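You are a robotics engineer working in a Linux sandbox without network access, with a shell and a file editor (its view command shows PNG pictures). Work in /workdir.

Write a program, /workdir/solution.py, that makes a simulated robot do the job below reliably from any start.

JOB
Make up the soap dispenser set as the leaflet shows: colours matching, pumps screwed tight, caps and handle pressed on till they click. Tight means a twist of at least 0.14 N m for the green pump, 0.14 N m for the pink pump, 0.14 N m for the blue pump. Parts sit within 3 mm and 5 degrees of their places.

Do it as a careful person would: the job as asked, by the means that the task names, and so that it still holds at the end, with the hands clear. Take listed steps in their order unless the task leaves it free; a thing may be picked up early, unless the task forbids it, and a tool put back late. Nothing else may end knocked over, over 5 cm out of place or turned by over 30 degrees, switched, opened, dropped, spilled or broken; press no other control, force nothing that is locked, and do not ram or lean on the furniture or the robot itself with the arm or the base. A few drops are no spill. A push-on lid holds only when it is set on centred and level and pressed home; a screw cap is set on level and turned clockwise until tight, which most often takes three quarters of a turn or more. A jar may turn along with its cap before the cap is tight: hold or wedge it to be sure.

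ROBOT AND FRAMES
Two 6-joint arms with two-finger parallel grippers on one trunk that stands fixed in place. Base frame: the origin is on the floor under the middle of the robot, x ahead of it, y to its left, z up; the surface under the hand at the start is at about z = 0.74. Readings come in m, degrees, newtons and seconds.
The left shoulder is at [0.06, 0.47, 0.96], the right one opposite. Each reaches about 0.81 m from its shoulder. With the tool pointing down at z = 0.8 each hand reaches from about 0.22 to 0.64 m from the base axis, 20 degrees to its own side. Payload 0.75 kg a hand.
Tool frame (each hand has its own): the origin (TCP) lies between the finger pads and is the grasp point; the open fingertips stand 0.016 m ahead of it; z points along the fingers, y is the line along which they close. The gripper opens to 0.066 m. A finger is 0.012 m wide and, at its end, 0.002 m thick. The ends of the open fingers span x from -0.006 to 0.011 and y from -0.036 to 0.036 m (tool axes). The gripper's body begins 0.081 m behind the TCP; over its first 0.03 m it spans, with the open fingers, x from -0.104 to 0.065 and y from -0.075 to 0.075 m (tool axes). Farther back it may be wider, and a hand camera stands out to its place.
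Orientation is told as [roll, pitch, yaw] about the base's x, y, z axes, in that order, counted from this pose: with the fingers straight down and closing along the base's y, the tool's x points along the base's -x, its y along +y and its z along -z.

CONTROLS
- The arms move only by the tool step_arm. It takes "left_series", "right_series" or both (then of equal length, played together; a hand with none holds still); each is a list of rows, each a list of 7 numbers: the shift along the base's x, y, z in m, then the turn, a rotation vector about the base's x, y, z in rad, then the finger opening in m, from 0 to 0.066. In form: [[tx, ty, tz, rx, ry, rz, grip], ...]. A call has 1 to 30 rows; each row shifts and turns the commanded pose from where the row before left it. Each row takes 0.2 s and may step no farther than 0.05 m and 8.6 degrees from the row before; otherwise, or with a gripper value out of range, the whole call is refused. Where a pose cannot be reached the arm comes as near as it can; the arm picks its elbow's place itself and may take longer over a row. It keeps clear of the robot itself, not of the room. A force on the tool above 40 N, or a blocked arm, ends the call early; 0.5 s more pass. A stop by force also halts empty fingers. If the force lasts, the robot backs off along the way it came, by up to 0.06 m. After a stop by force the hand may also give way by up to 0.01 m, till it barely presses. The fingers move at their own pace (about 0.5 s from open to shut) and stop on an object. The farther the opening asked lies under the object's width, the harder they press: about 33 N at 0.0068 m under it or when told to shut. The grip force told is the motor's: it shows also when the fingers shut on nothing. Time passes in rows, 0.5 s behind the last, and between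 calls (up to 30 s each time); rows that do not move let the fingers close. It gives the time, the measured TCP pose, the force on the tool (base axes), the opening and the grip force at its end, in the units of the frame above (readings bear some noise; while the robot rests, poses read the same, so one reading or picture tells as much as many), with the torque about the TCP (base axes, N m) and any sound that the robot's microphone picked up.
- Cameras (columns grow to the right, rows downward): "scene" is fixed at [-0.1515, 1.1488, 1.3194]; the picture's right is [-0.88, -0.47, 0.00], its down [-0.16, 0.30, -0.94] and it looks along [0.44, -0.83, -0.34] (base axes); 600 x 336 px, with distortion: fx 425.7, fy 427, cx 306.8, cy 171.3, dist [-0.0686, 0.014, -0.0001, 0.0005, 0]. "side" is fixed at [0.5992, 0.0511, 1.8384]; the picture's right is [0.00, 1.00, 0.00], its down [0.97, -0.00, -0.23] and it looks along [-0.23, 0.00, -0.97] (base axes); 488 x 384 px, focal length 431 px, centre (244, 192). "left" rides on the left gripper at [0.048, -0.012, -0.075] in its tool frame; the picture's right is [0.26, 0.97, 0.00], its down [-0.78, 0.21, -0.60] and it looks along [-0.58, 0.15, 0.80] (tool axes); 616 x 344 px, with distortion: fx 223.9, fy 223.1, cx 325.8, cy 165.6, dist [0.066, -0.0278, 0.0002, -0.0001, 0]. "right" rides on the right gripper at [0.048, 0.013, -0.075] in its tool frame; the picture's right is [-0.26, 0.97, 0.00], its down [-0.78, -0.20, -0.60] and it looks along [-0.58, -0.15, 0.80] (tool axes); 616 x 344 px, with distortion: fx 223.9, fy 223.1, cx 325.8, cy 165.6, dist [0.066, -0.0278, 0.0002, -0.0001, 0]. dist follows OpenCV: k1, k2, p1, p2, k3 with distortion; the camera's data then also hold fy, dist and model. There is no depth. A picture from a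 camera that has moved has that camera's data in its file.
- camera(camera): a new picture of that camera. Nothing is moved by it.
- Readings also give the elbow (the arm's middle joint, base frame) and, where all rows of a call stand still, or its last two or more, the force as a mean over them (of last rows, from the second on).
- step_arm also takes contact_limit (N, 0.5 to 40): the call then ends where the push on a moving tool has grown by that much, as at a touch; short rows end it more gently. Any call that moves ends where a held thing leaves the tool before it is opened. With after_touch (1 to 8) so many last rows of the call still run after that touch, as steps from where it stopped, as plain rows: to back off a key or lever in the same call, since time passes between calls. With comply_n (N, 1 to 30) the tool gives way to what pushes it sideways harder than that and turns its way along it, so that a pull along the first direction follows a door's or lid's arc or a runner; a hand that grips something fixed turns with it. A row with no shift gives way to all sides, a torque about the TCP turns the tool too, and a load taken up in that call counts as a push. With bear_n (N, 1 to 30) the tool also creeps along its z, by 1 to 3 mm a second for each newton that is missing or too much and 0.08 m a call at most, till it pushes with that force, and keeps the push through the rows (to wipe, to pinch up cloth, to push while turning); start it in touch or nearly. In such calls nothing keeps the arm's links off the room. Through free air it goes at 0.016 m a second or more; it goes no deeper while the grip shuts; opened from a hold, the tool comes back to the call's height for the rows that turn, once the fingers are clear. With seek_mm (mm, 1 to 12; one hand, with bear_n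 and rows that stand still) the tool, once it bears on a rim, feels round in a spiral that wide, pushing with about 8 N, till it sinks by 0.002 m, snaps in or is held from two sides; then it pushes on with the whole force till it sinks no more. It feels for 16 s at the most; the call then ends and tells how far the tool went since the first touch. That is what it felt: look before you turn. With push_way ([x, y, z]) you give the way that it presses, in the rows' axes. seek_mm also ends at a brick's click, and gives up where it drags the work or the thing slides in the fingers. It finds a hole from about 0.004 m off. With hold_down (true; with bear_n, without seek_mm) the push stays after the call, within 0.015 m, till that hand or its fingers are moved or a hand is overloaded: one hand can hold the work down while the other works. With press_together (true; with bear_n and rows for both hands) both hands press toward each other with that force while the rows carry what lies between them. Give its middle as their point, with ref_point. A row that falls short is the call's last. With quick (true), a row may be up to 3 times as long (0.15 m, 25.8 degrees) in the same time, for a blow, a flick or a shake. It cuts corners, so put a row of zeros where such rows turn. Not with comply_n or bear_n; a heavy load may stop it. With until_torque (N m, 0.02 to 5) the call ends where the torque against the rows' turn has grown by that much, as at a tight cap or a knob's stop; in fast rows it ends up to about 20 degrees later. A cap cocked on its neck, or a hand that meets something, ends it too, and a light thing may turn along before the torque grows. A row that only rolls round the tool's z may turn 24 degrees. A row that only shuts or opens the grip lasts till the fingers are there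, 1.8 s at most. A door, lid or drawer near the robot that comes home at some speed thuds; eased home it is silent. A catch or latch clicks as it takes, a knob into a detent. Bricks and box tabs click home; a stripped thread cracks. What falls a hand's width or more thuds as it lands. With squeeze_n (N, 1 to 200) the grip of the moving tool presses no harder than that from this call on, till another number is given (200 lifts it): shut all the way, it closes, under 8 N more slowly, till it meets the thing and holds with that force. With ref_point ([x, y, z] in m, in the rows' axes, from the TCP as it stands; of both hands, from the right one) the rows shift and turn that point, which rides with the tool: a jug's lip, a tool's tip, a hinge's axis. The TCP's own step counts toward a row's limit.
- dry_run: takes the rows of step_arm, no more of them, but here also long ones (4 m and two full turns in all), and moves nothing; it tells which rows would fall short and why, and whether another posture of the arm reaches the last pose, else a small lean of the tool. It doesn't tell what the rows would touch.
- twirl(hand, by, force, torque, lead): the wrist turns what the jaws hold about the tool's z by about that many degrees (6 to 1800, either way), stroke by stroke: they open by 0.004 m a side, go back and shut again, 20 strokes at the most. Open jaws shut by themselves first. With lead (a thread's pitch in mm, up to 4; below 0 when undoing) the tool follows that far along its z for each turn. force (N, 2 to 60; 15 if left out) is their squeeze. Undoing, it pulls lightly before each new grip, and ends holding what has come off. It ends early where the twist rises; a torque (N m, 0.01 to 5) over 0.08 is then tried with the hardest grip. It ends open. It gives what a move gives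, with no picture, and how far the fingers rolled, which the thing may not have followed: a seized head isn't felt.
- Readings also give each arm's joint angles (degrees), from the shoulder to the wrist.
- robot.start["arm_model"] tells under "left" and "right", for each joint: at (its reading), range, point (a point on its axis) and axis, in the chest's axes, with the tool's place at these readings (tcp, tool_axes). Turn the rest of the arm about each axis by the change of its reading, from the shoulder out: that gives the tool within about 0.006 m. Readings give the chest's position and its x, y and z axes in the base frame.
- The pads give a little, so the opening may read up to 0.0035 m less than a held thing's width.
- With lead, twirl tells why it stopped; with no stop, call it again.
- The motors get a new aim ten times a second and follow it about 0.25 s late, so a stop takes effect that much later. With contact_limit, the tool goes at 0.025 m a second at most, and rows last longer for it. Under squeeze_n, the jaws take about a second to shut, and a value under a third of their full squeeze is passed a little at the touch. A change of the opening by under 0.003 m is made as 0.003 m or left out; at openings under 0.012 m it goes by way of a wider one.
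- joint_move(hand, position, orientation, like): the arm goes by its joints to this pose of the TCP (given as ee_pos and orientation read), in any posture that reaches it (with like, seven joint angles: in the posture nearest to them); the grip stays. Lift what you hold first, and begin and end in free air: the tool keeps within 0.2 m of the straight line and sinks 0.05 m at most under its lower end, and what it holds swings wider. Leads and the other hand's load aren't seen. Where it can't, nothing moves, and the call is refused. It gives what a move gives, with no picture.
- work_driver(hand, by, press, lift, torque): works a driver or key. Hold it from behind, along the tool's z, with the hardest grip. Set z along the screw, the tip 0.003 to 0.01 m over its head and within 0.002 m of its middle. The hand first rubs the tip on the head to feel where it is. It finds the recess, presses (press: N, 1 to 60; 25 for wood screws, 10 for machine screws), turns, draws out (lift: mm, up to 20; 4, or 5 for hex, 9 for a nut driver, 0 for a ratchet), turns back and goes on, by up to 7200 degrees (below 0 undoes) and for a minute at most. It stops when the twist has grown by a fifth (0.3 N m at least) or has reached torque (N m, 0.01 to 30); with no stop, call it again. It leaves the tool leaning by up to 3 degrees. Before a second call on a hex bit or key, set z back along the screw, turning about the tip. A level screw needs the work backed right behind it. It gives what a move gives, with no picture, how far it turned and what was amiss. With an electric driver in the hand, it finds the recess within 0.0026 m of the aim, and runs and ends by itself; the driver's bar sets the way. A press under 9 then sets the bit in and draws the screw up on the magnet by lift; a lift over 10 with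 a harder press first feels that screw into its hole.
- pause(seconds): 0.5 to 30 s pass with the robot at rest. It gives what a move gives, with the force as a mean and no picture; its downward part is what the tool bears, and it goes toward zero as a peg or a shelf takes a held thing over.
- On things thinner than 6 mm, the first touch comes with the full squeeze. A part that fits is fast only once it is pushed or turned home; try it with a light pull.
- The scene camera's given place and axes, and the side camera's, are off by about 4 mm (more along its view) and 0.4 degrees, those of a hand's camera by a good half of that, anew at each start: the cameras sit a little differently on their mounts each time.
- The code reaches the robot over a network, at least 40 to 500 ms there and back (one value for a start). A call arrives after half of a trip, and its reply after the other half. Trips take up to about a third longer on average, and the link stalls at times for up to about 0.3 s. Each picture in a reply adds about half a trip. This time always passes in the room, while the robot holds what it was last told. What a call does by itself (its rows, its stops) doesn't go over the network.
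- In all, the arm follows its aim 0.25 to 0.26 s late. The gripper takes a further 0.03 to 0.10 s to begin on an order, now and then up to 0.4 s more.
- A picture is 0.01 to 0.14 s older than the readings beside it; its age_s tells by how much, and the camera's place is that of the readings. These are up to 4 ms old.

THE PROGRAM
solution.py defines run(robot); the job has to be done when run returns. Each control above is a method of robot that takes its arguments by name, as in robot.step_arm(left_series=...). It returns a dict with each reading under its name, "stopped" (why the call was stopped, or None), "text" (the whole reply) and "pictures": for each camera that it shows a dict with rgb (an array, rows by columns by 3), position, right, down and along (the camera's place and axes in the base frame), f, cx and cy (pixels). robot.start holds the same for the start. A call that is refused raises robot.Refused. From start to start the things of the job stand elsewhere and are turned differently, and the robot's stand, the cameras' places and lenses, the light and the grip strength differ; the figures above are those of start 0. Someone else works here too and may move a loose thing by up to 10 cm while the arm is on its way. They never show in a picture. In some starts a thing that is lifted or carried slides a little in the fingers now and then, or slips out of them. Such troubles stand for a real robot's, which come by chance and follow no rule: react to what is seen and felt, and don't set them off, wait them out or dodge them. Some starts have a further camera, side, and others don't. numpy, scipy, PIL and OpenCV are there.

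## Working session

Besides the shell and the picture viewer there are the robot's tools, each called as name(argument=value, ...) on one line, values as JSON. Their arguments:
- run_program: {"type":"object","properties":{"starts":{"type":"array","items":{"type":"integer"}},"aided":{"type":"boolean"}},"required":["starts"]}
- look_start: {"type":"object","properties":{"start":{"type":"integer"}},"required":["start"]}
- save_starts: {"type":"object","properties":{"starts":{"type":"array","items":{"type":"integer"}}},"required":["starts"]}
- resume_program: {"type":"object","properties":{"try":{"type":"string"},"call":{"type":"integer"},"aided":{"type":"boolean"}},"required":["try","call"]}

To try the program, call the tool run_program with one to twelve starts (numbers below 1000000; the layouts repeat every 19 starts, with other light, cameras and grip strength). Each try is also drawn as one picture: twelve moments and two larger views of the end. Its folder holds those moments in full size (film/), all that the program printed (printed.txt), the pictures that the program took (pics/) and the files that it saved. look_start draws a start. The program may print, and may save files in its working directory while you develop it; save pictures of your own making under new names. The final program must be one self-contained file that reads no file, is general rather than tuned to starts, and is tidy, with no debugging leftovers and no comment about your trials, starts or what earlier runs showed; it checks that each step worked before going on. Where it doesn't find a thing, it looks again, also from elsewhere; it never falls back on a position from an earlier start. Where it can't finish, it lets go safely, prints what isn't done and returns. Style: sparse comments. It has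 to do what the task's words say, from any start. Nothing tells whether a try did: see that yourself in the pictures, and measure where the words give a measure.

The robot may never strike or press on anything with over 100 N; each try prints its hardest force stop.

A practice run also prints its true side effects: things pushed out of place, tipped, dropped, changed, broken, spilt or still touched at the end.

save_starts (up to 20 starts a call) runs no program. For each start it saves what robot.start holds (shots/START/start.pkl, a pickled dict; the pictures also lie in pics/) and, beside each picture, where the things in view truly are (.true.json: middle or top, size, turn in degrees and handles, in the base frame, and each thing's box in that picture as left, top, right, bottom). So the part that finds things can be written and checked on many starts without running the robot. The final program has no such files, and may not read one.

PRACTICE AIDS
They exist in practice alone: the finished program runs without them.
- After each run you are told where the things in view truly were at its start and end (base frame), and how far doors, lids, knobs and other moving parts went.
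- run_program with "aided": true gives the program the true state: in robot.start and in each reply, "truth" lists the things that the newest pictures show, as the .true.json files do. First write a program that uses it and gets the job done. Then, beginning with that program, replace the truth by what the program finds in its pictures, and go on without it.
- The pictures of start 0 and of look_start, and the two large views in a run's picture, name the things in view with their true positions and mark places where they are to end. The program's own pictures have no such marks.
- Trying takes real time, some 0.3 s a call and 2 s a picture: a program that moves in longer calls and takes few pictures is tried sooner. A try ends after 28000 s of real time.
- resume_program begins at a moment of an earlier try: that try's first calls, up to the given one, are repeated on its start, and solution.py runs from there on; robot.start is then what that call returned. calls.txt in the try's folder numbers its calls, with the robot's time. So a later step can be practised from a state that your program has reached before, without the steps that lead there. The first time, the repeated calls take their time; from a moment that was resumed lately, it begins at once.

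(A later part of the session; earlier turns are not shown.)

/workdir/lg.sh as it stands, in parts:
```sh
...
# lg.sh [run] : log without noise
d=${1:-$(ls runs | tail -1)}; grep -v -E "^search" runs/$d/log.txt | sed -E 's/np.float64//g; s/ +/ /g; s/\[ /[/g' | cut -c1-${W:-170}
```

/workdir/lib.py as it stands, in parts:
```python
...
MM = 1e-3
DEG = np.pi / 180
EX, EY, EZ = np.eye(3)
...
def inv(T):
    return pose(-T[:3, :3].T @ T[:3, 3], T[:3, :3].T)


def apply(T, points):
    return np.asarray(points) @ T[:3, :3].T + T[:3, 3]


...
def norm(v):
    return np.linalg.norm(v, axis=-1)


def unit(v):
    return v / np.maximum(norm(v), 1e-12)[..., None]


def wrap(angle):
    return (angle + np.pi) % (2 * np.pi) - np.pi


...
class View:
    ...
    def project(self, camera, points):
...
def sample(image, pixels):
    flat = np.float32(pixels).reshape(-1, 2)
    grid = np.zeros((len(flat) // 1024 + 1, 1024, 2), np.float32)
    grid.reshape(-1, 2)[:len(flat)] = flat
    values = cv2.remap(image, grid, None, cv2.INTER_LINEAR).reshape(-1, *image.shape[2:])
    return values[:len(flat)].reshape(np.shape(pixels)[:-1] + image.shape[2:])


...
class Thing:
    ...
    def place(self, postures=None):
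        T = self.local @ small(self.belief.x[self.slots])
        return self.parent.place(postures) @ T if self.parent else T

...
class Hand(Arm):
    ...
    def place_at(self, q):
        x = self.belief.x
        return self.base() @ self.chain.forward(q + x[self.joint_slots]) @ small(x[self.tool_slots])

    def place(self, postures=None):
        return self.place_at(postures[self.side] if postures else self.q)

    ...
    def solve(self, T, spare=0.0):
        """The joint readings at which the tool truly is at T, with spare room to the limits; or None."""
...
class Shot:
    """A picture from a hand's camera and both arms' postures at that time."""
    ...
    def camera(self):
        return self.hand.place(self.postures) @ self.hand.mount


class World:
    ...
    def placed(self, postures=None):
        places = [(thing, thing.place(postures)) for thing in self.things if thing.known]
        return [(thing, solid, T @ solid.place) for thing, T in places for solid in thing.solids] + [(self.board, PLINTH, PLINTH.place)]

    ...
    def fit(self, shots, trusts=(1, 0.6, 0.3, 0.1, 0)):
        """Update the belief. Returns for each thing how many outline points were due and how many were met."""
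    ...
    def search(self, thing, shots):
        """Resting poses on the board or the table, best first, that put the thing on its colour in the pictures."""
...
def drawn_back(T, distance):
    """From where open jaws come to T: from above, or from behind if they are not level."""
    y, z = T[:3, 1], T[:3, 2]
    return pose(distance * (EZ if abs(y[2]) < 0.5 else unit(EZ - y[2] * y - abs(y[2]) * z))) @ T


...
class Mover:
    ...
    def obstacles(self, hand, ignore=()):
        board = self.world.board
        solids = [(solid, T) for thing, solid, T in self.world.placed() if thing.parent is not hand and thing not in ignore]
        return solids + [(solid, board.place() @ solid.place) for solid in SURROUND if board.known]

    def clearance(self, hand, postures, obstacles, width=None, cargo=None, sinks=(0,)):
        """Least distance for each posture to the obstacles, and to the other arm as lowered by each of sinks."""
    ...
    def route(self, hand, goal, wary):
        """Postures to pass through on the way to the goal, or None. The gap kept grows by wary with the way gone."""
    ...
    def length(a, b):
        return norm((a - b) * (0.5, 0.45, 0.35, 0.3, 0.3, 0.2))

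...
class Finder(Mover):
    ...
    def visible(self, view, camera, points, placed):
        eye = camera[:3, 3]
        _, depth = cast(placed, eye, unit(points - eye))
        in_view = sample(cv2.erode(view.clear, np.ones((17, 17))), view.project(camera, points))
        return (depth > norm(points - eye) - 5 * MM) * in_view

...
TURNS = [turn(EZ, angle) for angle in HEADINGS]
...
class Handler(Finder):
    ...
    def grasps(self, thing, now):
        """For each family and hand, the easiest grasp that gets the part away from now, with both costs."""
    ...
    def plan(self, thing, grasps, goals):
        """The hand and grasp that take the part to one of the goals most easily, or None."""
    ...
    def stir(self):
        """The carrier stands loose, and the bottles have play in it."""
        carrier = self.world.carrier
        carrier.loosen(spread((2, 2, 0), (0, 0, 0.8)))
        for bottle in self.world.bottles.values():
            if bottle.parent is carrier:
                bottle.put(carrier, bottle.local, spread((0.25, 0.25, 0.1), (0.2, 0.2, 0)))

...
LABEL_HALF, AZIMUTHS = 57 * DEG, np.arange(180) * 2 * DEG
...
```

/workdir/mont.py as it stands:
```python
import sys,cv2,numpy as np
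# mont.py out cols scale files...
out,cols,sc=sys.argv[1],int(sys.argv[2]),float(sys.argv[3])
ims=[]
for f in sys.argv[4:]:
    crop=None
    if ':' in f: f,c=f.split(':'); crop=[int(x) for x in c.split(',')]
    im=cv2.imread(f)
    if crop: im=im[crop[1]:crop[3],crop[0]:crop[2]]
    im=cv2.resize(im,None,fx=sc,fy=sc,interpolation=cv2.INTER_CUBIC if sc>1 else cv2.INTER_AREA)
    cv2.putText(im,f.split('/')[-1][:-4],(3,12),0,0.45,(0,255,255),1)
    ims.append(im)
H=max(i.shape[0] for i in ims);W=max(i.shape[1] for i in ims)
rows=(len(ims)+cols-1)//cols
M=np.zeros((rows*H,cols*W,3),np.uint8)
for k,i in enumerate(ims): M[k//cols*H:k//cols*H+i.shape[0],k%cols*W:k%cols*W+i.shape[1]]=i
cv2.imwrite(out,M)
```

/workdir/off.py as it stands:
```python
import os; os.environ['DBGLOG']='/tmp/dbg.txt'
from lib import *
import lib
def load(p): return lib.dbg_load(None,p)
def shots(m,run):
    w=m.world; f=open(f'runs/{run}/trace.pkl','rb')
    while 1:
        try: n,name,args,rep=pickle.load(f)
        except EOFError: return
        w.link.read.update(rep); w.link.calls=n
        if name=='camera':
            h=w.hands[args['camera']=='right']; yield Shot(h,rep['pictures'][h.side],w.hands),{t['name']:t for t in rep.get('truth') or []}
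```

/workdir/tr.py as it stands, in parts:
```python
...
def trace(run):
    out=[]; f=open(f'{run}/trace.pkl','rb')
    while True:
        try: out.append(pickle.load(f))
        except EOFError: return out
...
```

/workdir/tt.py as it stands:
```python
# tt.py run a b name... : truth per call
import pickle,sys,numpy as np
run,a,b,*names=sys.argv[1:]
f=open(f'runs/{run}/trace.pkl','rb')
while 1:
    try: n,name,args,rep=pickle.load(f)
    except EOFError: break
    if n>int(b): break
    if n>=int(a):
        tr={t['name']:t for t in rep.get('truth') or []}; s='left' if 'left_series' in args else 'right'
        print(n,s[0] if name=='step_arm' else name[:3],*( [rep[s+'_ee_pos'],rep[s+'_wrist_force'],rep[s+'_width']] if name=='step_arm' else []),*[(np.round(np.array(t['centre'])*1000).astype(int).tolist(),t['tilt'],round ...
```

```bash
cd /workdir && for s in 44:205 44:229 44:432 47:391 51:136 51:435; do r=${s%:*}; n=${s#*:}; echo "== $s"; sed -n "$((n-1))p" runs/028_start$r/log.txt | cut -c1-170; sed -n "$((n+1)),$((n+60))p" runs/028_start$r/log.txt | grep "truth $(sed -n ${n}p runs/028_start$r/log.txt | cut -d' ' -f2-)" | head -1 | cut -c1-150; done; sed -n 236,258p runs/028_start48/log.txt | cut -c1-150; for s in 39 44 47 48 50 51 53; do echo == $s; grep "wedge\|^label" runs/028_start$s/log.txt | sed -E 's/ dz [0-9]+//; s/ nozzle err.*//; s/wedge /w/; s/True/T/; s/False/F/; s/ tilt /t/; s/\.0//; s/ \[rel /r/; s/ label /L/' | tr '\n' ';' | cut -c1-700; echo; done
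```

```text
== 44:205
fit 177 ['r'] boar:96/129 carr:76/76 tick:5/14 hand:5/57 grbo:36/42 pibo:53/56 blbo:37/51 grpu:47/55 pipu:18/25 blpu:6/7 grca:45/47 pica:4/6 blca:33/33
  truth handle true [ -2. 260.   6.] tilt 88 yaw 90.0 est-true [-0.2  0.6  0.1] lean 88.2
== 44:229
fit 191 ['r'] boar:127/148 pipu:20/85 blpu:33/63 pica:18/24 blca:40/40
  truth pink pump true [ 111. -274.   80.] tilt 16 yaw -92.0 est-true [-1.  -4.2 -6. ] lean 0.2
== 44:432
fit 387 ['r'] boar:92/111 carr:30/31 tick:42/48 hand:1/25 grca:80/108 blca:31/34
  truth handle true [ -2. 260.   6.] tilt 88 yaw 90.0 est-true [-2.3 -5.2 -0.2] lean 88.2
== 47:391
fit 382 ['r'] boar:152/181 carr:42/45 tick:10/14 hand:10/50 pibo:14/14 blbo:29/29 grpu:17/24 pipu:25/42 blpu:43/47 pica:33/39
  truth handle true [  1. 257.   6.] tilt 88 yaw 180.0 est-true [ 1.  -0.1  0.1] lean 88.2
== 51:136
fit 95 ['r'] boar:104/109 carr:31/33 tick:3/9 pibo:1/6 blbo:36/38 grpu:93/116 pipu:5/35
  truth pink pump true [ 110. -275.   74.] tilt 0 yaw -90.0 est-true [1.  0.2 0.3] lean 2.5
== 51:435
fit 404 ['r'] pica:0/82
  truth pink cap true [  15. -402.   18.] tilt 0 yaw -84.0 est-true [-70.9 -18.   -0. ] lean 90.0
  truth pink pump true [  0.   7. 191.] tilt 0 yaw -62.0 est-true [ 0.4 -0.8 -0.6] lean 0.2
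  truth carrier true [-5.  7. 17.] tilt 0 yaw -91.0 est-true [-0.6 -0.2  0. ] lean 0.0
   settle [-0.3 -0.1 -8.7  0.3  0.3  0.1]
   settle [-0.8 -1.1 -1.7  0.8 -0.   0.1]
   settle [ -0.8  -2.2 -62.7   0.8  -0.    0.1]
   settle [  0.1  -3.2 -21.8  -0.8   0.4  -0.3]
   settle [ 0.3  0.5 -2.8  0.1 -0.  -0.1]
   settle [-0.8 -0.2 -0.3 -0.  -0.  -0. ]
fit 212 ['l', 'r'] boar:152/181 carr:36/39 tick:11/20 hand:110/127 grbo:22/23 pibo:64/69 blbo:70/85 grpu:63/76 pipu:78/103 grca:25/30 pica:18/20 blca:
  truth pink pump true [  1.   6. 122.] tilt 1 yaw -62.0 est-true [ 0.4 -0.1 -1. ] lean 0.2
  truth carrier true [-5.  7. 17.] tilt 0 yaw -91.0 est-true [-0.5 -0.2  0. ] lean 0.0
   settle [ -1.2  -0.2 -19.3   0.2  -0.1   0. ]
   settle [-1.2 -0.  -4.1  0.2 -0.1  0.4]
   settle [-0.4  0.9  1.8  0.1 -0.1  0.1]
   settle [ 0.8  1.4  1.   0.5 -0.2  0. ]
   settle [ 0.8  0.2 -0.4  0.3 -0.2 -0. ]
   settle [-0.9 -1.  -0.4  0.1  0.4 -0.1]
   settle [ 0.6  0.  -0.4  0.4  0.1  0.4]
enter pink pump [0.06 2.58 0.55] [1.2 3.5 9.5]
enter pink pump [ 0.47 -0.44  1.01] [ 1.2 -0.4 -0.5]
enter pink pump [ 1.12  0.88 -0.14] [-1.9 -1.5  4.2]
enter pink pump [ 0.41 -0.02 -0.83] [ 0.  -0.1  0.9]
TROUBLE 224 the pink pump does not go in
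== 39
wT -20r267L37t7;wT -16r264L36t4;label 35 12r264L37t0;label 37 3r264L37t0;label 5 3r264L1t0;label 1 3r264L-2t0;wT -7r303L5t5;wF 53r303L-55t1;wT 61r303L-63t1;label -172 56r303L-64t0;label -63 3r303L-64t0;label -1 3r304L-1t0;wT 3r177L114t7;wT 6r177L112t5;label 116 3r177L114t0;label 0 3r176L-1t0;

== 44
wT -24r30L-78t7;wT -21r27L-77t5;label -174 55r27L-75t0;label -73 3r27L-75t0;label 0 3r27L-2t0;wT 0r244L60t3;wF 59r244L1t2;wF 119r243L-58t3;wF 164r243L-102t3;label -175 54r244L-106t0;label -107 3r244L-106t0;label 1 3r244L1t0;wT -10r154L158t6;wT -8r153L159t4;label -174 55r154L160t0;label 171 20r154L160t0;label -10 3r154L-11t0;label 0 3r154L-1t0;

== 47
wT 5r357L-75t5;wT 30r357L-101t2;label -101 3r357L-102t0;label -4 3r357L-1t0;label 0 3r357L3t0;wT 1r275L24t6;wT 4r275L21t3;label 36 9r275L23t0;label 25 2r275L23t0;label -3 3r275L-2t0;wT -19r134L169t6;wT -16r131L169t5;label -173 56r131L171t0;label 173 20r131L171t0;label -2 3r132L-2t0;

== 48
wT 14r10L-95t6;wF 73r10L-153t3;wF 132r10L148t2;wF 163r9L117t1;label 173 56r10L115t0;label 121 24r10L115t0;label -8 3r10L-6t0;label 0 3r10L2t0;wT -18r221L82t6;wT -16r222L79t5;label 83 3r222L81t0;label -1 3r222L-2t0;wT -9r329L-16t7;wT -8r328L-16t6;label -12 3r329L-15t0;label 1 3r328L-2t0;

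== 50
wT -13r226L72t3;wF 46r225L13t2;wT 57r226L2t2;label 3 3r226L4t0;wT -2r93L-154t5;wT 0r93L-156t2;label -173 56r93L-155t0;label 174 21r93L-155t0;label 7 3r94L31t0;label 8 4r93L24t0;label 6 4r93L16t0;label 8 3r93L10t0;wT -2r222L81t3;wF 57r222L22t2;wF 116r221L-37t3;wF 163r222L-84t3;label -173 56r222L-86t0;label -84 3r222L-86t0;label 0 3r222L-2t0;

== 51
wT 5r343L-91t2;wF 65r342L-149t1;wF 125r342L151t1;wF 165r343L111t1;label 172 56r343L113t0;label 124 39r343L113t0;label -13 4r343L-11t0;label 1 3r342L2t0;wT -16r216L88t7;wT -4r213L83t6;label 173 56r214L82t0;label 83 3r214L82t0;label -1 3r214L-1t0;wT -13r351L-52t5;wT -10r351L-55t5;label -35 11r351L-54t0;label -52 3r351L-54t0;label -2 3r351L-1t0;

== 53
wT -10r314L-14t7;wT -8r314L-15t6;label -12 3r314L-13t0;label 1 3r315L-2t0;wT 4r357L-73t4;wF 63r358L-133t1;wF 122r358L168t2;wF 164r357L127t2;label 128 19r358L124t0;label 128 7r358L124t0;label -3 3r358L-3t0;wF 25r254L58t5;wT 39r255L56t5;wT 42r255L56t6;label 44 10r255L55t0;label 55 3r255L55t0;label 2 3r255L0t0;
```

```bash
cd /workdir && python3 tt.py 028_start44 1 215 "pink pump" | awk '{k=$(NF-4) $(NF-3) $(NF-2) $(NF-1); if(k!=p)print; p=k}' | head -20; grep -n "plan .* pump" runs/028_start*/log.txt | awk '{printf "%s %s %s %s %s; ", substr($1,15,2),$2,$4,$5,$7}'; echo; grep -A1 "^votes" runs/028_start50/log.txt | sed -n 4,22p | cut -c1-110
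```

```text
1 l [0.2995, 0.4993, 1.0971] [3.9, -0.4, 3.2] 0.066 ([520, -395, 823], 0, -90) 
190 r [0.5216, -0.383, 0.906] [-1.6, 2.9, 16.8] 0.061 ([521, -394, 829], 15, -92) 
191 cam ([521, -394, 829], 16, -92) 
192 r [0.5221, -0.4107, 0.8928] [-5.1, 0.8, 0.7] 0.0615 ([521, -396, 823], 0, -89) 
201 r [0.5209, -0.3962, 0.857] [2.5, 1.5, 7.0] 0.0398 ([521, -396, 824], 0, -89) 
202 r [0.5197, -0.3962, 0.946] [0.0, -0.4, -3.6] 0.0398 ([521, -397, 912], 0, -89) 
203 r [0.4059, -0.1187, 0.9758] [-0.7, -0.7, 0.0] 0.0398 ([409, -122, 941], 1, -42) 
204 l [0.3126, -0.0369, 0.9952] [-1.4, 6.7, -1.1] 0.0658 ([409, -122, 940], 1, -42) 
208 r [0.4051, -0.1193, 0.9659] [2.3, 3.1, 1.7] 0.0398 ([408, -123, 931], 1, -42) 
209 r [0.4069, -0.1196, 0.9655] [2.5, 1.9, 2.6] 0.0398 ([410, -123, 931], 1, -42) 
210 r [0.4034, -0.1202, 0.9209] [0.6, 0.5, 2.3] 0.0398 ([407, -123, 886], 0, -42) 
211 r [0.4051, -0.1202, 0.9098] [0.5, 1.0, 1.6] 0.0398 ([408, -123, 875], 1, -42) 
212 r [0.406, -0.1216, 0.9061] [1.0, 1.1, 1.5] 0.0398 ([409, -124, 871], 1, -42) 
214 cam ([409, -125, 871], 1, -42) 
215 r [0.4051, -0.1213, 0.8905] [0.3, 1.1, 1.4] 0.0398 ([408, -124, 855], 1, -43) 
39 green 23 right 5; 39 pink 13 right 0; 39 blue 13 right 0; 44 green 18 right 5; 44 pink 14 right 0; 44 pink 6 right 0; 44 pink 10 right 0; 44 blue 14 right 0; 47 green 40 right 22; 47 pink 29 right 12; 47 blue 16 right 0; 48 green 29 right 12; 48 pink 16 right 0; 48 blue 13 right 0; 50 green 42 right 22; 50 pink 29 right 12; 50 blue 16 right 0; 51 green 56 right 30; 51 green 57 right 30; 51 pink 38 right 22; 51 blue 23 right 5; 53 green 16 right 0; 53 pink 13 right 0; 53 blue 13 right 0; 55 green 73 right 45; 55 pink 55 right 38; 
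votes                                                .............................................         
label -173 56 [rel 93 dz 26 label -155 tilt 0 nozzle err -13]
--
votes    .............................................                                                     
label 174 21 [rel 93 dz 26 label -155 tilt 0 nozzle err -13]
--
votes                                                ################################### .........         
label 7 3 [rel 94 dz 26 label 31 tilt 0 nozzle err -14]
--
votes                                                ##################################+ -........         
label 8 4 [rel 93 dz 26 label 24 tilt 0 nozzle err -14]
--
votes                                                ##################################+-.........         
label 6 4 [rel 93 dz 26 label 16 tilt 0 nozzle err -13]
--
votes                                                ###################################+-........         
label 8 3 [rel 93 dz 26 label 10 tilt 0 nozzle err -13]
--
votes                                                .............................................         
```

```bash
cd /workdir && cat > t36.py <<'E'
from off import *
import glob
run='028_start44'
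cks=sorted(int(s.split('_')[-1][:-4]) for s in glob.glob(f'runs/{run}/ck_*.pkl')); print(cks)
job=load(f'{run}/ck_{max(c for c in cks if c<190)}.pkl'); w=job.world
f=open(f'runs/{run}/trace.pkl','rb')
while 1:
    n,name,args,rep=pickle.load(f)
    w.link.read.update(rep)
    if n>=187: print(n,name,len(args.get('right_series',[])),w.hands[1].q/DEG,rep.get('right_ee_pos'),rep.get('right_orientation'),rep.get('right_wrist_force'))
    if n==190: 
        h=w.hands[1]
        for t,s,P in w.placed():
            c=job.clearance(h,[h.q],[(s,P)],sinks=())[0]
            if c<0.012: print(t.name,s.stuff,round(c/MM,1))
        print(np.array(args['right_series'])[:,[0,1,2,5]]/[MM,MM,MM,DEG])
    if n==192: break
E
python3 t36.py; sed -n 226,228p runs/028_start44/log.txt | cut -c1-150; grep -B1 "^votes" runs/028_start50/log.txt | grep fit | sed -n 4,6p | cut -c1-20
```

```text
[14, 41, 83, 106, 189, 288, 385, 413, 439, 469, 494]
187 step_arm 30 [49.03 26.67 75.92  3.51 75.63 22.5 ] [0.3703, -0.0947, 0.9366] [3.8, -0.3, 25.6] [3.0, 3.7, -0.5]
188 step_arm 7 [49.19 24.97 79.8   3.6  73.37  2.2 ] [0.3628, -0.101, 0.931] [3.5, -1.7, 45.9] [4.6, 4.9, -0.3]
189 camera 0 [49.19 24.97 79.8   3.6  73.37  2.2 ] None None None
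190 step_arm 21 [ 9.35 24.43 85.72  3.42 67.1   7.4 ] [0.5216, -0.383, 0.906] [3.5, -2.3, 0.6] [-1.6, 2.9, 16.8]
pink pump white 9.2
[[  2.24   2.17  12.04   0.05]
 [  0.7   -1.54  19.56   0.04]
 [ -0.23  -2.9   24.22   0.08]
 [ -1.39  -2.87  19.56   0.13]
 [ -0.8   -1.23   7.45   0.06]
 [  2.82  -4.67  -8.67  -0.85]
 [ 10.57  -7.05 -14.2   -1.98]
 [ 15.24 -13.42  -6.99  -2.8 ]
 [ 19.21 -19.    -9.29  -3.71]
 [ 21.32 -24.38 -11.11  -4.45]
 [ 21.43 -29.08 -12.36  -4.95]
 [ 19.7  -32.51 -12.96  -5.21]
 [ 16.59 -34.15 -12.88  -5.21]
 [ 12.75 -33.66 -12.15  -4.94]
 [  8.86 -30.97 -10.82  -4.43]
 [  5.5  -26.26  -8.97  -3.7 ]
 [  2.98 -19.92  -6.7   -2.78]
 [  1.35 -12.41  -4.14  -1.73]
 [  0.37  -4.21  -1.4   -0.58]
 [  0.     0.     0.     0.  ]
 [  0.     0.     0.     0.  ]]
191 camera 0 [ 9.35 24.43 85.72  3.42 67.1   7.4 ] None None None
192 step_arm 23 [ 0.   25.81 87.9  18.9  66.5  82.9 ] [0.5221, -0.4107, 0.8928] [0.8, 17.2, -90.4] [-5.1, 0.8, 0.7]
plan pink pump 14 right tilt 0 
travel right 2 20 [ 515.63 -405.71  894.41] [ 1.54 11.75 11.68  0.36 -1.28  0.76]
fit 191 ['r'] boar:127/148 pipu:20/85 blpu:33/63 pica:18/24 blca:40/40
fit 254 ['r'] boar:1
fit 265 ['r'] boar:1
fit 275 ['r'] boar:1
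```

```bash
cd /workdir && cat > t36.py <<'E'
from off import *
run='028_start44'
job=load(f'{run}/ck_189.pkl'); w=job.world; p=w.pumps['pink']
f=open(f'runs/{run}/trace.pkl','rb')
par,seat=w.seat(p)
hand,(G,thick,wide)=job.plan(p,job.grasps(p,p.place()),[par.place()@seat@T for T in TURNS])
T=drawn_back(p.place()@G,0.036); goal=hand.solve(T); print(T[:3,3],goal/DEG, p.place()[:3,3])
st=job.route(hand,goal,0.1); print(len(st), [hand.place_at(q)[:3,3] for q in st])
a,b=st[-2:]
path=np.linspace(a,b,int(job.length(a,b)/0.015)+2)[-6:]
print(job.clearance(hand,path,job.obstacles(hand))/MM); print([(hand.place_at(q)[:3,3]/MM).round() for q in path])
E
python3 t36.py; cat dev/p3_shape.py | sed -n 1,99p | grep -n "def distance" -A8; python3 mont.py m1.png 2 0.7 runs/028_start50/ov/0254r.jpg runs/028_start50/ov/0275r.jpg
```

```text
[ 0.52 -0.41  0.89] [ 8.01 25.48 86.38  3.25 66.72  6.88] [ 0.51 -0.41  0.84]
2 [array([ 0.52, -0.41,  0.93]), array([ 0.52, -0.41,  0.89])]
[38.74 31.42 25.33 22.33 22.12]
[array([ 515., -405.,  934.]), array([ 516., -405.,  924.]), array([ 516., -405.,  914.]), array([ 516., -406.,  904.]), array([ 516., -406.,  894.])]
18:    def distance(self, points):
19-        d = np.abs(points) - self.half
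20-        return norm(np.maximum(d, 0)) + np.minimum(d.max(-1), 0)
21-
22-    def skin(self):
23-        return np.stack(np.meshgrid(*[(-1, 0, 1)] * 3), -1).reshape(-1, 3) * self.half
24-
25-    def outline(self, eye, step):
26-        """Points and tangents of the silhouette as seen from eye."""
--
69:    def distance(self, points):
70-        z = points[..., 2]
71-        side = norm(points[..., :2]) - self.radius - self.taper * np.clip(z, -self.half, self.half)
72-        end = np.abs(z) - self.half
73-        return np.hypot(np.maximum(side, 0), np.maximum(end, 0)) + np.minimum(np.maximum(side, end), 0)
74-
75-    def skin(self):
76-        z, angle = np.meshgrid(np.linspace(-self.half, self.half, int(self.half / 0.012) + 2),
77-                               np.linspace(0, 2 * np.pi, 8 if self.radius > 7 * MM else 3, endpoint=False))
```

View /workdir/m1.png

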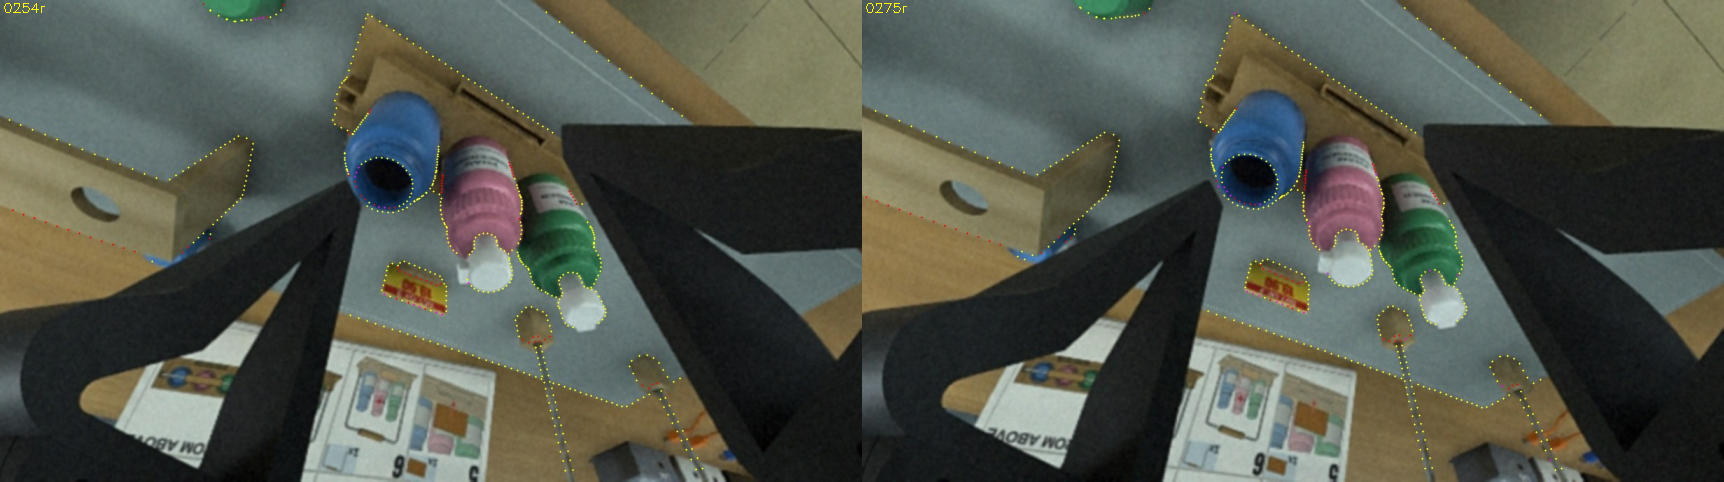

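```bash
cd /workdir && cat > t36.py <<'E'
from off import *
run='028_start44'
job=load(f'{run}/ck_189.pkl'); w=job.world; p=w.pumps['pink']
job.random.normal(0,1,3)
print(job.missing.keys(), [t.name for t in job.missing])
par,seat=w.seat(p)
hand,(G,thick,wide)=job.plan(p,job.grasps(p,p.place()),[par.place()@seat@T for T in TURNS])
T=drawn_back(p.place()@G,0.036); goal=hand.solve(T)
print(job.clearance(hand,[hand.q,goal],job.obstacles(hand))/MM)
st=job.route(hand,goal,0.1); print(len(st), [hand.place_at(q)[:3,3] for q in st])
a,b=st[-2:]
path=np.linspace(a,b,int(job.length(a,b)/0.015)+2)[-8:]
print(job.clearance(hand,path,job.obstacles(hand))/MM); print([(hand.place_at(q)[:3,3]/MM).round() for q in path])
f=open(f'runs/{run}/trace.pkl','rb')
E
python3 t36.py; sed -n 203,226p runs/028_start44/log.txt | cut -c1-110
```

```text
dict_keys([<lib.Thing object at 0x7fd67b274e90>]) ['handle']
[50.64 22.12]
2 [array([ 0.37, -0.12,  1.01]), array([ 0.52, -0.41,  0.89])]
[48.45 35.15 21.94  9.47  3.   -0.98  9.63 22.12]
[array([ 500., -318.,  924.]), array([ 503., -330.,  920.]), array([ 507., -342.,  916.]), array([ 509., -355.,  911.]), array([ 511., -368.,  907.]), array([ 513., -380.,  903.]), array([ 515., -393.,  899.]), array([ 516., -406.,  894.])]
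travel right 1 16 [367.31 -29.42 928.99] [ 0.79 -0.63 -1.04  0.08  0.27  0.01]
fit 177 ['r'] boar:96/129 carr:76/76 tick:5/14 hand:5/57 grbo:36/42 pibo:53/56 blbo:37/51 grpu:47/55 pipu:18/2
MISSING handle
votes  #########################################+...                                                       
label -73 3 [rel 27 dz 26 label -75 tilt 0 nozzle err -7]
travel right 2 35 [408.81 -71.17 922.57] [-0.61 -0.65  2.17  0.05 -0.36  0.01]
   settle [  0.5   0.6 -41.2  -0.1   0.4  -0. ]
   settle [ 0.1 -0.9 -6.3  0.1 -0.1 -0.4]
   settle [ 0.5  0.2  1.9  0.   0.  -0.1]
boss 0.0305 [-1.56 -0.92 23.23]
turned [-1.01 -1.1  22.98] [1.3 1.5 2. ] [rel 27 dz 26 label -2 tilt 1 nozzle err -7]
travel right 2 26 [ 367.32 -112.83  928.77] [-0.63  0.04  0.42  0.15 -0.09  0.34]
fit 189 ['r'] boar:116/162 carr:60/61 tick:7/14 hand:27/36 grbo:24/40 pibo:99/102 blbo:90/101 grpu:47/49 grca:
votes                                              #################################+...........           
label 0 3 [rel 27 dz 26 label -2 tilt 0 nozzle err -6]
CHECKPOINT pink pump 189 time 467.1 16:30:10
search handle [(0.44, -6.0, 20.0, 3.0, 88), (0.44, 360.0, 39.0, 3.0, 88), (0.43, 451.0, 195.0, -6.0, 88)]
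fit 189 ['r'] boar:116/161 carr:60/61 tick:7/11 hand:5/57 grbo:20/36 pibo:100/103 blbo:87/98 grpu:47/49 grca:4
fit 189 ['r'] boar:116/161 carr:60/61 tick:4/10 hand:2/60 grbo:24/40 pibo:100/103 blbo:90/101 grpu:49/50 grca:
fit 189 ['r'] boar:98/143 carr:60/61 tick:7/14 hand:7/98 grbo:24/40 pibo:100/103 blbo:90/101 grpu:49/50 grca:4
fit 189 ['r'] boar:115/160 carr:60/61 tick:7/13 hand:1/57 grbo:24/40 pibo:100/103 blbo:90/101 grpu:49/50 grca:
fit 189 ['r'] boar:116/161 carr:60/61 tick:7/14 hand:27/37 grbo:24/40 pibo:100/103 blbo:90/101 grpu:48/49 grca
  truth handle true [ -2. 260.   6.] tilt 88 yaw 90.0 est-true [-0.2  0.6  0.1] lean 88.2
plan pink pump 14 right tilt 0 
```

```bash
cd /workdir && cat > t37.py <<'E'
import pickle,glob,numpy as np
for r in sorted(glob.glob('runs/028_*')+glob.glob('runs/027_*')):
    f=open(r+'/trace.pkl','rb'); out=[]; prev=0
    while 1:
        try: n,name,args,rep=pickle.load(f)
        except EOFError: break
        if name=='step_arm':
            s='left' if 'left_series' in args else 'right'; rows=args[s+'_series']; fz=rep[s+'_wrist_force'][2]
            if len(rows)==2 and fz>7: out.append((n,round(fz)))
    print(r[5:],out)
E
python3 t37.py | cut -c1-250
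cat > t34.py <<'E'
from off import *
import re,glob
lib.dbg_fit=lambda *a:None
rows=[]
for run in sys.argv[1:]:
    L=open(f'runs/{run}/log.txt').read().split('\n'); calls={}
    for i,l in enumerate(L):
        if l.startswith('CHECKPOINT'): col=l.split()[1]
        if l.startswith('fit'): nn=int(l.split()[1])
        if l.startswith('votes'): calls[nn]=col,int(re.search(r'label (-?\d+) tilt',L[i+1])[1])
    cks=sorted(int(s.split('_')[-1][:-4]) for s in glob.glob(f'runs/{run}/ck_*.pkl'))
    f=open(f'runs/{run}/trace.pkl','rb'); read={}
    while 1:
        try: n,name,args,rep=pickle.load(f)
        except EOFError: break
        read.update(rep)
        if n in calls and n<=cks[-1]:
            j=load(f'{run}/ck_{min(c for c in cks if c>=n)}.pkl'); w=j.world; w.link.read.update(read); h=w.hands[args['camera']=='right']; s=Shot(h,rep['pictures'][h.side],w.hands)
            j.stir(); w.fit([s]); b=w.bottles[calls[n][0]]; v=s.view; cam=s.camera
            out=np.c_[np.cos(AZIMUTHS),np.sin(AZIMUTHS),0*AZIMUTHS]; pts=apply(b.place(),out*24.7*MM+np.arange(30,86,2)[:,None,None]*EZ*MM)
            tw=out[:,:2]@unit(apply(inv(b.place()),cam[:3,3])[:2]); rgb=sample(v.rgb,v.project(cam,pts)); sat=sample(v.saturation,v.project(cam,pts))
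            vis=j.visible(v,cam,pts.reshape(-1,3),w.placed()).reshape(sat.shape)
            rows.append(dict(run=run,n=n,col=calls[n][0],lab=calls[n][1],tw=tw,rgb=rgb,sat=sat,vis=vis))
pickle.dump(rows,open('/tmp/labels.pkl','wb')); print(len(rows))
E
python3 t34.py $(cd runs; ls -d 028_* 027_*)
```

```text
027_start39 []
027_start40 []
027_start42 []
027_start43 []
027_start44 [(116, 7), (117, 8), (118, 10), (119, 11), (150, 7), (151, 7), (152, 8), (153, 12), (154, 12), (163, 12), (164, 14), (165, 16), (166, 15), (167, 16), (176, 14), (177, 15), (178, 17), (179, 17), (180, 17), (216, 10), (217, 14), (218, 16), 
027_start45 [(47, 8), (48, 9), (49, 11), (50, 14), (51, 15)]
027_start47 [(45, 14), (165, 8), (166, 7), (265, 11), (266, 10), (267, 10), (350, 12), (351, 13), (352, 12), (353, 14), (354, 16), (363, 9), (364, 10), (365, 12), (366, 13), (367, 15), (389, 8), (390, 10), (391, 10), (392, 14), (408, 8), (409, 11), (
027_start84 []
028_start39 []
028_start44 []
028_start47 []
028_start48 []
028_start50 [(281, 8)]
028_start51 []
028_start53 []
028_start55 [(194, 11), (195, 16), (196, 18), (197, 19), (198, 22)]
148
```

```bash
cd /workdir && cat > t38.py <<'E'
from off import *
rows=pickle.load(open('/tmp/labels.pkl','rb'))
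Z=np.arange(30,86,2)
covers = np.abs(wrap(AZIMUTHS[:, None] - AZIMUTHS)) < LABEL_HALF
prof=[]
for r in rows:
    d=np.abs(wrap(AZIMUTHS-np.pi-r['lab']*DEG))/DEG; m=(r['tw']>.8)&(d<45)
    if m.sum()>5: prof.append(np.median(r['sat'][:,m],1))
print(dict(zip(Z.tolist(),np.percentile(prof,50,axis=0).round(2).tolist())))
def f_old(r): return np.clip((0.17-r['sat'][10:21])/.04,-1,1)
def mk(k,lo=24,hi=27):
    def f(r):
        ref=np.median(r['sat'][lo:hi],0)
        return np.clip((k*ref-r['sat'][10:21])/.04,-1,1)
    return f
def mkg(k):
    def f(r):
        ref=np.median(r['sat'][24:27,r['tw']>.7])
        return np.clip((k*ref-r['sat'][10:21])/.04,-1,1)
    return f
def mkc(k):
    def f(r):
        c=r['rgb']/r['rgb'].sum(2,keepdims=True)-1/3; ref=np.median(c[24:27,r['tw']>.7].reshape(-1,3),0)
        return np.clip((k-c[10:21]@ref/(ref@ref))/.1,-1,1)
    return f
for name,f in [('old',f_old)]+[(f'rel{k}',mk(k)) for k in (.4,.5,.6,.7)]+[(f'glob{k}',mkg(k)) for k in (.4,.5,.6,.7)]+[(f'chr{k}',mkc(k)) for k in (.3,.4,.5,.6)]:
    e=[]
    for r in rows:
        if r['run'] in('027_start44','027_start47'): continue
        d=np.abs(wrap(AZIMUTHS-np.pi-r['lab']*DEG))/DEG; v=(f(r)*r['vis'][10:21]).mean(0)*(r['tw']>np.cos(45*DEG))
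        e.append((int(((v<0)&(d<54)).sum()),int(((v>0)&(d>60)).sum())))
    e=np.array(e); print(name,np.sort(e[:,0])[-8:],np.sort(e[:,1])[-8:])
E
python3 t38.py
```

```text
{30: 0.3400000035762787, 32: 0.36000001430511475, 34: 0.36000001430511475, 36: 0.3400000035762787, 38: 0.25999999046325684, 40: 0.1899999976158142, 42: 0.10999999940395355, 44: 0.07000000029802322, 46: 0.07000000029802322, 48: 0.07000000029802322, 50: 0.07000000029802322, 52: 0.07000000029802322, 54: 0.07000000029802322, 56: 0.07000000029802322, 58: 0.07000000029802322, 60: 0.05999999865889549, 62: 0.05999999865889549, 64: 0.05999999865889549, 66: 0.05999999865889549, 68: 0.07000000029802322, 70: 0.07000000029802322, 72: 0.07000000029802322, 74: 0.07000000029802322, 76: 0.09000000357627869, 78: 0.1899999976158142, 80: 0.3199999928474426, 82: 0.4099999964237213, 84: 0.44999998807907104}
old [ 3  4  6  7  8  9 11 12] [0 0 0 0 1 1 1 1]
rel0.4 [13 13 14 14 18 18 23 24] [0 0 0 0 0 1 1 1]
rel0.5 [ 9 11 11 12 18 18 18 20] [0 1 1 1 1 1 1 2]
rel0.6 [ 8  8 11 11 16 16 17 18] [1 1 1 1 1 1 2 2]
rel0.7 [ 6  7  8 10 12 14 16 16] [1 2 2 2 2 2 2 2]
glob0.4 [ 9  9 12 12 12 13 17 26] [0 0 0 0 0 0 1 1]
glob0.5 [ 6  6  8  8 10 10 13 22] [0 0 0 0 1 1 1 2]
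glob0.6 [ 2  4  6  7  8  8 10 14] [1 1 1 1 2 4 5 8]
glob0.7 [1 2 4 5 5 8 9 9] [ 3  3  3  4  7  8 11 11]
chr0.3 [0 0 0 0 0 0 1 1] [1 1 2 4 4 5 6 7]
chr0.4 [0 0 0 0 0 0 0 0] [3 3 4 6 6 7 7 7]
chr0.5 [0 0 0 0 0 0 0 0] [5 5 6 7 7 7 8 9]
chr0.6 [0 0 0 0 0 0 0 0] [ 7  7  8  8  9  9  9 10]
```

```bash
cd /workdir && python3 - <<'E'
s=open('t38.py').read()
s=s.replace("print(dict(","0 and print(dict(")
a=s.index("for name,f in")
b=s.index("\n",a)
s=s[:a]+"""def both(k,t):
    g=mkc(k); return lambda r: np.minimum(g(r),np.clip((t-r['sat'][10:21])/.04,-1,1))
for name,f in [(f'chr{k}',mkc(k)) for k in (.2,.25)]+[(f'both{k},{t}',both(k,t)) for k in (.25,.3,.35) for t in (.22,.26,.3)]:"""+s[b:]
open('t38b.py','w').write(s)
E
python3 t38b.py
```

```text
chr0.2 [ 4  6  7 16 24 24 31 35] [0 0 1 2 4 4 5 7]
chr0.25 [ 1  1  1  1  5  7 12 14] [1 1 1 3 4 5 5 7]
both0.25,0.22 [ 4  5  6  7  8 11 14 20] [0 0 0 0 0 0 1 1]
both0.25,0.26 [ 1  1  5  5  8  9 14 18] [0 0 0 0 1 1 1 1]
both0.25,0.3 [ 1  1  2  5  7  8 14 16] [0 1 1 3 3 3 4 4]
both0.3,0.22 [1 1 4 4 6 7 8 8] [0 0 0 0 0 1 1 1]
both0.3,0.26 [0 1 1 1 2 5 6 8] [0 0 0 1 1 1 1 3]
both0.3,0.3 [0 0 0 1 1 2 4 8] [1 1 1 3 3 4 4 4]
both0.35,0.22 [0 1 4 4 6 7 8 8] [0 0 1 1 1 1 1 1]
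both0.35,0.26 [0 0 1 1 2 5 6 8] [1 1 1 1 1 1 2 4]
both0.35,0.3 [0 0 0 0 1 2 4 8] [2 2 3 4 4 4 5 5]
```

```bash
cd /workdir && python3 - <<'E'
s=open('t38b.py').read()
a=s.index("for name,f in")
b=s.index("\n",a)
s=s[:a]+"for name,f in [(f'chr{k}',mkc(k)) for k in (.3,)]+[(f'both{k},{t}',both(k,t)) for k in (5,) for t in (.17,.19,.21,.23)]:"+s[b:]
s=s.replace("*(r['tw']>np.cos(45*DEG))","*(r['tw']>np.cos(45*DEG))*(np.cos(AZIMUTHS)<-np.cos(71*DEG))")
open('t38b.py','w').write(s)
E
python3 t38b.py; cat ks.py; cat t21.py | head -30
```

```text
chr0.3 [0 0 0 0 0 0 1 1] [0 0 0 0 1 1 1 4]
both5,0.17 [0 0 1 2 3 3 3 6] [0 0 0 0 1 1 1 1]
both5,0.19 [0 0 0 1 2 2 3 3] [0 1 1 1 1 1 1 1]
both5,0.21 [0 0 0 0 1 1 1 2] [1 1 1 1 1 1 1 1]
both5,0.23 [0 0 0 0 0 0 1 1] [1 1 1 1 2 2 2 2]
# kinematic dry run of the whole job: ks.py starts...
import os; os.environ['DBGLOG']='/tmp/ks%d.txt'%os.getpid()
import inspect, sys, json, time, pickle
import lib
from lib import *
LOG=[]
lib.dbg=lambda *a: LOG.append(' '.join(map(str,a)))
lib.dbg_truth=lambda *a: None
lib.dbg_rel=lambda *a: ''
class FLink:
    def __init__(s,st): s.read=dict(st); s.clicks=0; s.calls=0; s.rows=0; s.pics=0
realq=Arm.q.fget
Arm.q=property(lambda s: s.__dict__.setdefault('_q',None) if s.__dict__.get('_q') is not None else realq(s))
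Arm.width=property(lambda s: s.__dict__.get('_w',OPEN))
def follow(s,path,touching=False,force=(0,0,0),rest=1,opening=None,**o):
    path=list(path) or [s.q]
    job=s.link.job; th=job.held(s)
    if s.opening>0: s._w=s.opening
    if job.world.board.known:
        fine=np.vstack([np.linspace(a,b,3)[1:] for a,b in zip([s.q]+list(path),path)])
        ign=[job.cur]+[sys._getframe(k).f_locals.get('thing') for k in (1,2,3,4) if k<len(inspect.stack(0))]
        c=job.clearance(s,fine,job.obstacles(s,ign)).min()
        if c<1*MM:
            who=[t.name for t in job.world.things if t.known and t is not job.cur and job.clearance(s,fine,[(so,T) for tt,so,T in job.world.placed() if tt is t],sinks=()).min()<1*MM]
            who+=[s.side[0]]+[sys._getframe(k).f_code.co_name for k in (1,2)]
            job.near[(job.cur.name,tuple(who))]=min(job.near.get((job.cur.name,tuple(who)),9),round(c/MM,1))
    if opening: s.opening=s._w=opening
    s._q=np.array(path[-1]); s.goal=s._q; s.link.calls+=1; s.link.rows+=len(path)+rest
    s.link.read['stopped']='torque' if 'until_torque' in o else None
    if force[2]<-8 and job.cur.kind in('cap','handle'): s.link.clicks+=1
    return True
Arm.follow=follow
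def grip(s,o):
    s.opening=o; j=s.link.job; s.link.calls+=1; s.link.rows+=3
    s._w=o if o>0 else sys._getframe(1).f_locals.get('thick',BOSS+MM)-MM
Arm.grip=grip
class Seen(dict):
    def __missing__(s,k): return (50,50)
def look(s,*h): s.world.link.pics+=len(h); return Seen()
Finder.look=look
def face(s,h,p):
    for side in (h.sign,-h.sign):
        T = pose(p.place()[:3, 3] + EZ * 0.07, facing(-side*45*DEG)) @ pose(EX * 0.06 - PINCH)
        s.visit(h, s.within_reach(h, T), OPEN)
    s.visit(h, s.over_boss(h, p, -STROKE/2, 0.042), 0.05); s.turn_pump(h,p,-STROKE/2,3,0); s.leave_boss(h,.044)
    s.visit(h, s.within_reach(h, T), OPEN)
Job.face_label=face
def setup(S,seed=0):
    st=pickle.load(open(f'shots/{S}/start.pkl','rb')); link=FLink(st); w=World(link); job=Job(w); link.job=job; job.cur=w.board; job.near={}
    tr={}
    for c,s in itertools.product(('left','right','scene','side'),(S%19,S%19+19)):
        tr.update({t['name']:t for t in json.load(open(f'shots/{s}/pics/000_{c}.true.json'))['things']})
    for h in w.hands: job.park(h)
    rng=np.random.default_rng(S+seed); w.belief.x[:36]=rng.normal(0,1,36)*np.sqrt(np.diag(w.belief.P)[:36])
    o=np.r_[tr['bottle carrier']['centre'][:2],.749]+[.006,0,0]; z=np.zeros(6)
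    w.board.put(None,pose(o),z); w.carrier.put(w.board,pose(),z)
    w.ticket.put(w.board,pose(np.r_[TICKET_STAND,0]*MM),z); w.handle.put(w.board,pose(np.r_[HANDLE_STAND,0]*MM),z)
    for t in w.things[4:]:
        u=tr[t.name]; c=np.array(u['centre'])-o
        if u['tilt']>45: T=pose(c)@turn(EZ,(u['yaw']+float(os.environ.get('LY',0)))*DEG)@turn(EY,90*DEG)@pose(-EZ*.053)
        else: T=pose((c[0],c[1],RACK_TOP*MM*(t.kind=='pump')))
        t.put(w.board,T,z)
    return w,job
if __name__=='__main__':
  for S in map(int,sys.argv[1:]):
    LOG.clear(); t0=time.process_time(); w,job=setup(S)
    steps=([(job.fit_bottle,b) for b in w.bottles.values()]+[(job.fit_pump,p) for p in w.pumps.values()]+[(job.fit_cap,c) for c in w.caps.values()]+[(job.fit_ticket,w.ticket),(job.fit_handle,w.handle)])
    out=[]
    for f,t in steps:
        job.cur=t; n=len(LOG)
        try: job.persist(f,t)
        except Trouble as e:
            out.append(f'FAIL {t.name} {e}'); t.put(*w.seat(t),np.zeros(6))
        pl=[l.split() for l in LOG[n:] if l.startswith('plan')]; tb={l.split(' ',2)[2] for l in LOG[n:] if l.startswith('TROUBLE')}
        if pl:
            p=pl[-1]; i=p.index('tilt'); out.append(f"{t.kind[0]}:{p[i-2]}{p[i-1][0]}{p[i+1]}"+(f'x{len(pl)}' if len(pl)>1 else '')+(str(tb) if tb else ''))
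    print(S,w.board.place()[:2,3],' '.join(out),'| calls',w.link.calls,'rows',w.link.rows,'pics',w.link.pics,'cpu %.0f'%(time.process_time()-t0),job.near or '',flush=True)
    open(f'/tmp/ks_{S}.txt','w').write('\n'.join(LOG))
from ks import *
w,job=setup(8)
for t in w.things[4:]: t.put(*w.seat(t),np.zeros(6))
ob=[(s,T) for t,s,T in w.placed() if t is not w.ticket]
def cl(T,width=.003):
    f=apply(T,np.vstack([finger_points(width)]+finger_pieces(width))); p=apply(T,PALM[:,:3])
    return min(s.distance((f-U[:3,3])@U[:3,:3]).min() for s,U in ob)/MM, min((s.distance((p-U[:3,3])@U[:3,:3])-PALM[:,3]).min() for s,U in ob)/MM
seat=w.carrier.place()@w.seat(w.ticket)[1]
for slant,phi,z in ((7,12,8.3),(7,12,6),(7,15,6),(7,20,6)):
  print('slant',slant,'phi',phi,'z',z)
  for aside,h in ((25,32.5),(25,35),(29,35)):
    o=[]
    for tilt in (0,9,15,21,27,33,39,45,60):
        G=grasp((0,aside,h),3,-90,tilt).tool
        goal=seat@pose(EZ*z*MM)@turn(EY,-slant*DEG)@pose(leading_corner(G))@turn(EX,phi*DEG)@pose(-leading_corner(G))
        o.append('%d:%.0f/%.0f'%(tilt,*cl(goal@G)))
    print('  ',aside,h,' '.join(o))
print(apply(grasp((0,25,35),3,-90,15).tool,FINGER[0][:4])/MM)
```

```bash
cd /workdir && ls runs/028_start48 | grep -v ck_; cat runs/028_start48/printed.txt | cut -c1-300 | head; python3 - <<'E'
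import pickle
f=open('/workdir/runs/028_start48/trace.pkl','rb'); p=None
while 1:
    try: n,name,args,rep=pickle.load(f)
    except EOFError: break
    tr={t['name']:t for t in rep.get('truth') or []}
    if n>=489 and 'price ticket' in tr:
        k=(tr['price ticket']['centre'],tr['price ticket']['tilt'],tr['price ticket']['yaw'],tr.get('bottle carrier',{}).get('centre'),tr.get('bottle carrier',{}).get('yaw'))
        if k!=p: print(n,k)
        p=k
print(tr['price ticket']); print(tr['green pump']); print(list(tr))
E
```

```text
calls.txt
film
film.png
log.txt
ov
pics
printed.txt
solution.py
trace.pkl
The set is made up.
489 ([0.269, -0.011, 0.789], 16, -94.0, [0.304, -0.018, 0.766], -93.0)
490 ([0.273, -0.016, 0.776], 5, -93.0, [0.304, -0.018, 0.766], -93.0)
521 ([0.273, -0.016, 0.776], 5, -93.0, [0.304, -0.017, 0.766], -93.0)
550 ([0.273, -0.016, 0.776], 5, -93.0, None, None)
{'name': 'price ticket', 'centre': [0.273, -0.016, 0.776], 'size': [0.07, 0.003, 0.042], 'yaw': -93.0, 'tilt': 5, 'foot_top_z': [0.755, 0.797]}
{'name': 'green pump', 'centre': [0.312, 0.041, 0.834], 'size': [0.041, 0.041, 0.127], 'yaw': -80.0, 'tilt': 0, 'foot_top_z': [0.77, 0.897]}
['green bottle', 'pink bottle', 'blue bottle', 'price ticket', 'green pump', 'green cap', 'pink pump', 'pink cap', 'blue pump', 'blue cap', 'carrying handle', 'orange lead']
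```

```bash
cd /workdir && cat > t39.py <<'E'
from off import *
job=load('028_start53/ck_427.pkl'); w=job.world; t=w.ticket; out=[]
for s,tr in shots(job,'028_start53'):
    if not 495<s.number<760: continue
    e=apply(inv(t.place()),s.camera[:3,3]); px=s.view.project(s.camera,apply(t.place(),EZ*.021))
    if job.visible(s.view,s.camera,apply(t.place(),[EZ*.021]),w.placed())[0]>.5 and (px>40).all() and (px<s.view.size-40).all():
        x,y=px.astype(int); out.append((e[0]/norm(e)**2,cv2.resize(s.view.raw[y-40:y+40,x-40:x+40,::-1]*1.4,None,fx=4,fy=4,interpolation=cv2.INTER_CUBIC)))
out.sort(key=lambda o:o[0]); print(np.round([o[0] for o in out],1))
cv2.imwrite('m1.png',np.hstack([o[1] for o in out[:2]+out[-3:]]))
E
python3 t39.py
```

```text
[-1.4 -1.3 -1.2 -1.1 -1.1 -1.1 -1.1 -1.  -0.9 -0.9 -0.9 -0.9 -0.9 -0.8 -0.8 -0.8 -0.7 -0.7 -0.7 -0.6 -0.6 -0.6 -0.6 -0.4][ WARN:0@9.902] global loadsave.cpp:1063 imwrite_ Unsupported depth image for selected encoder is fallbacked to CV_8U.
```

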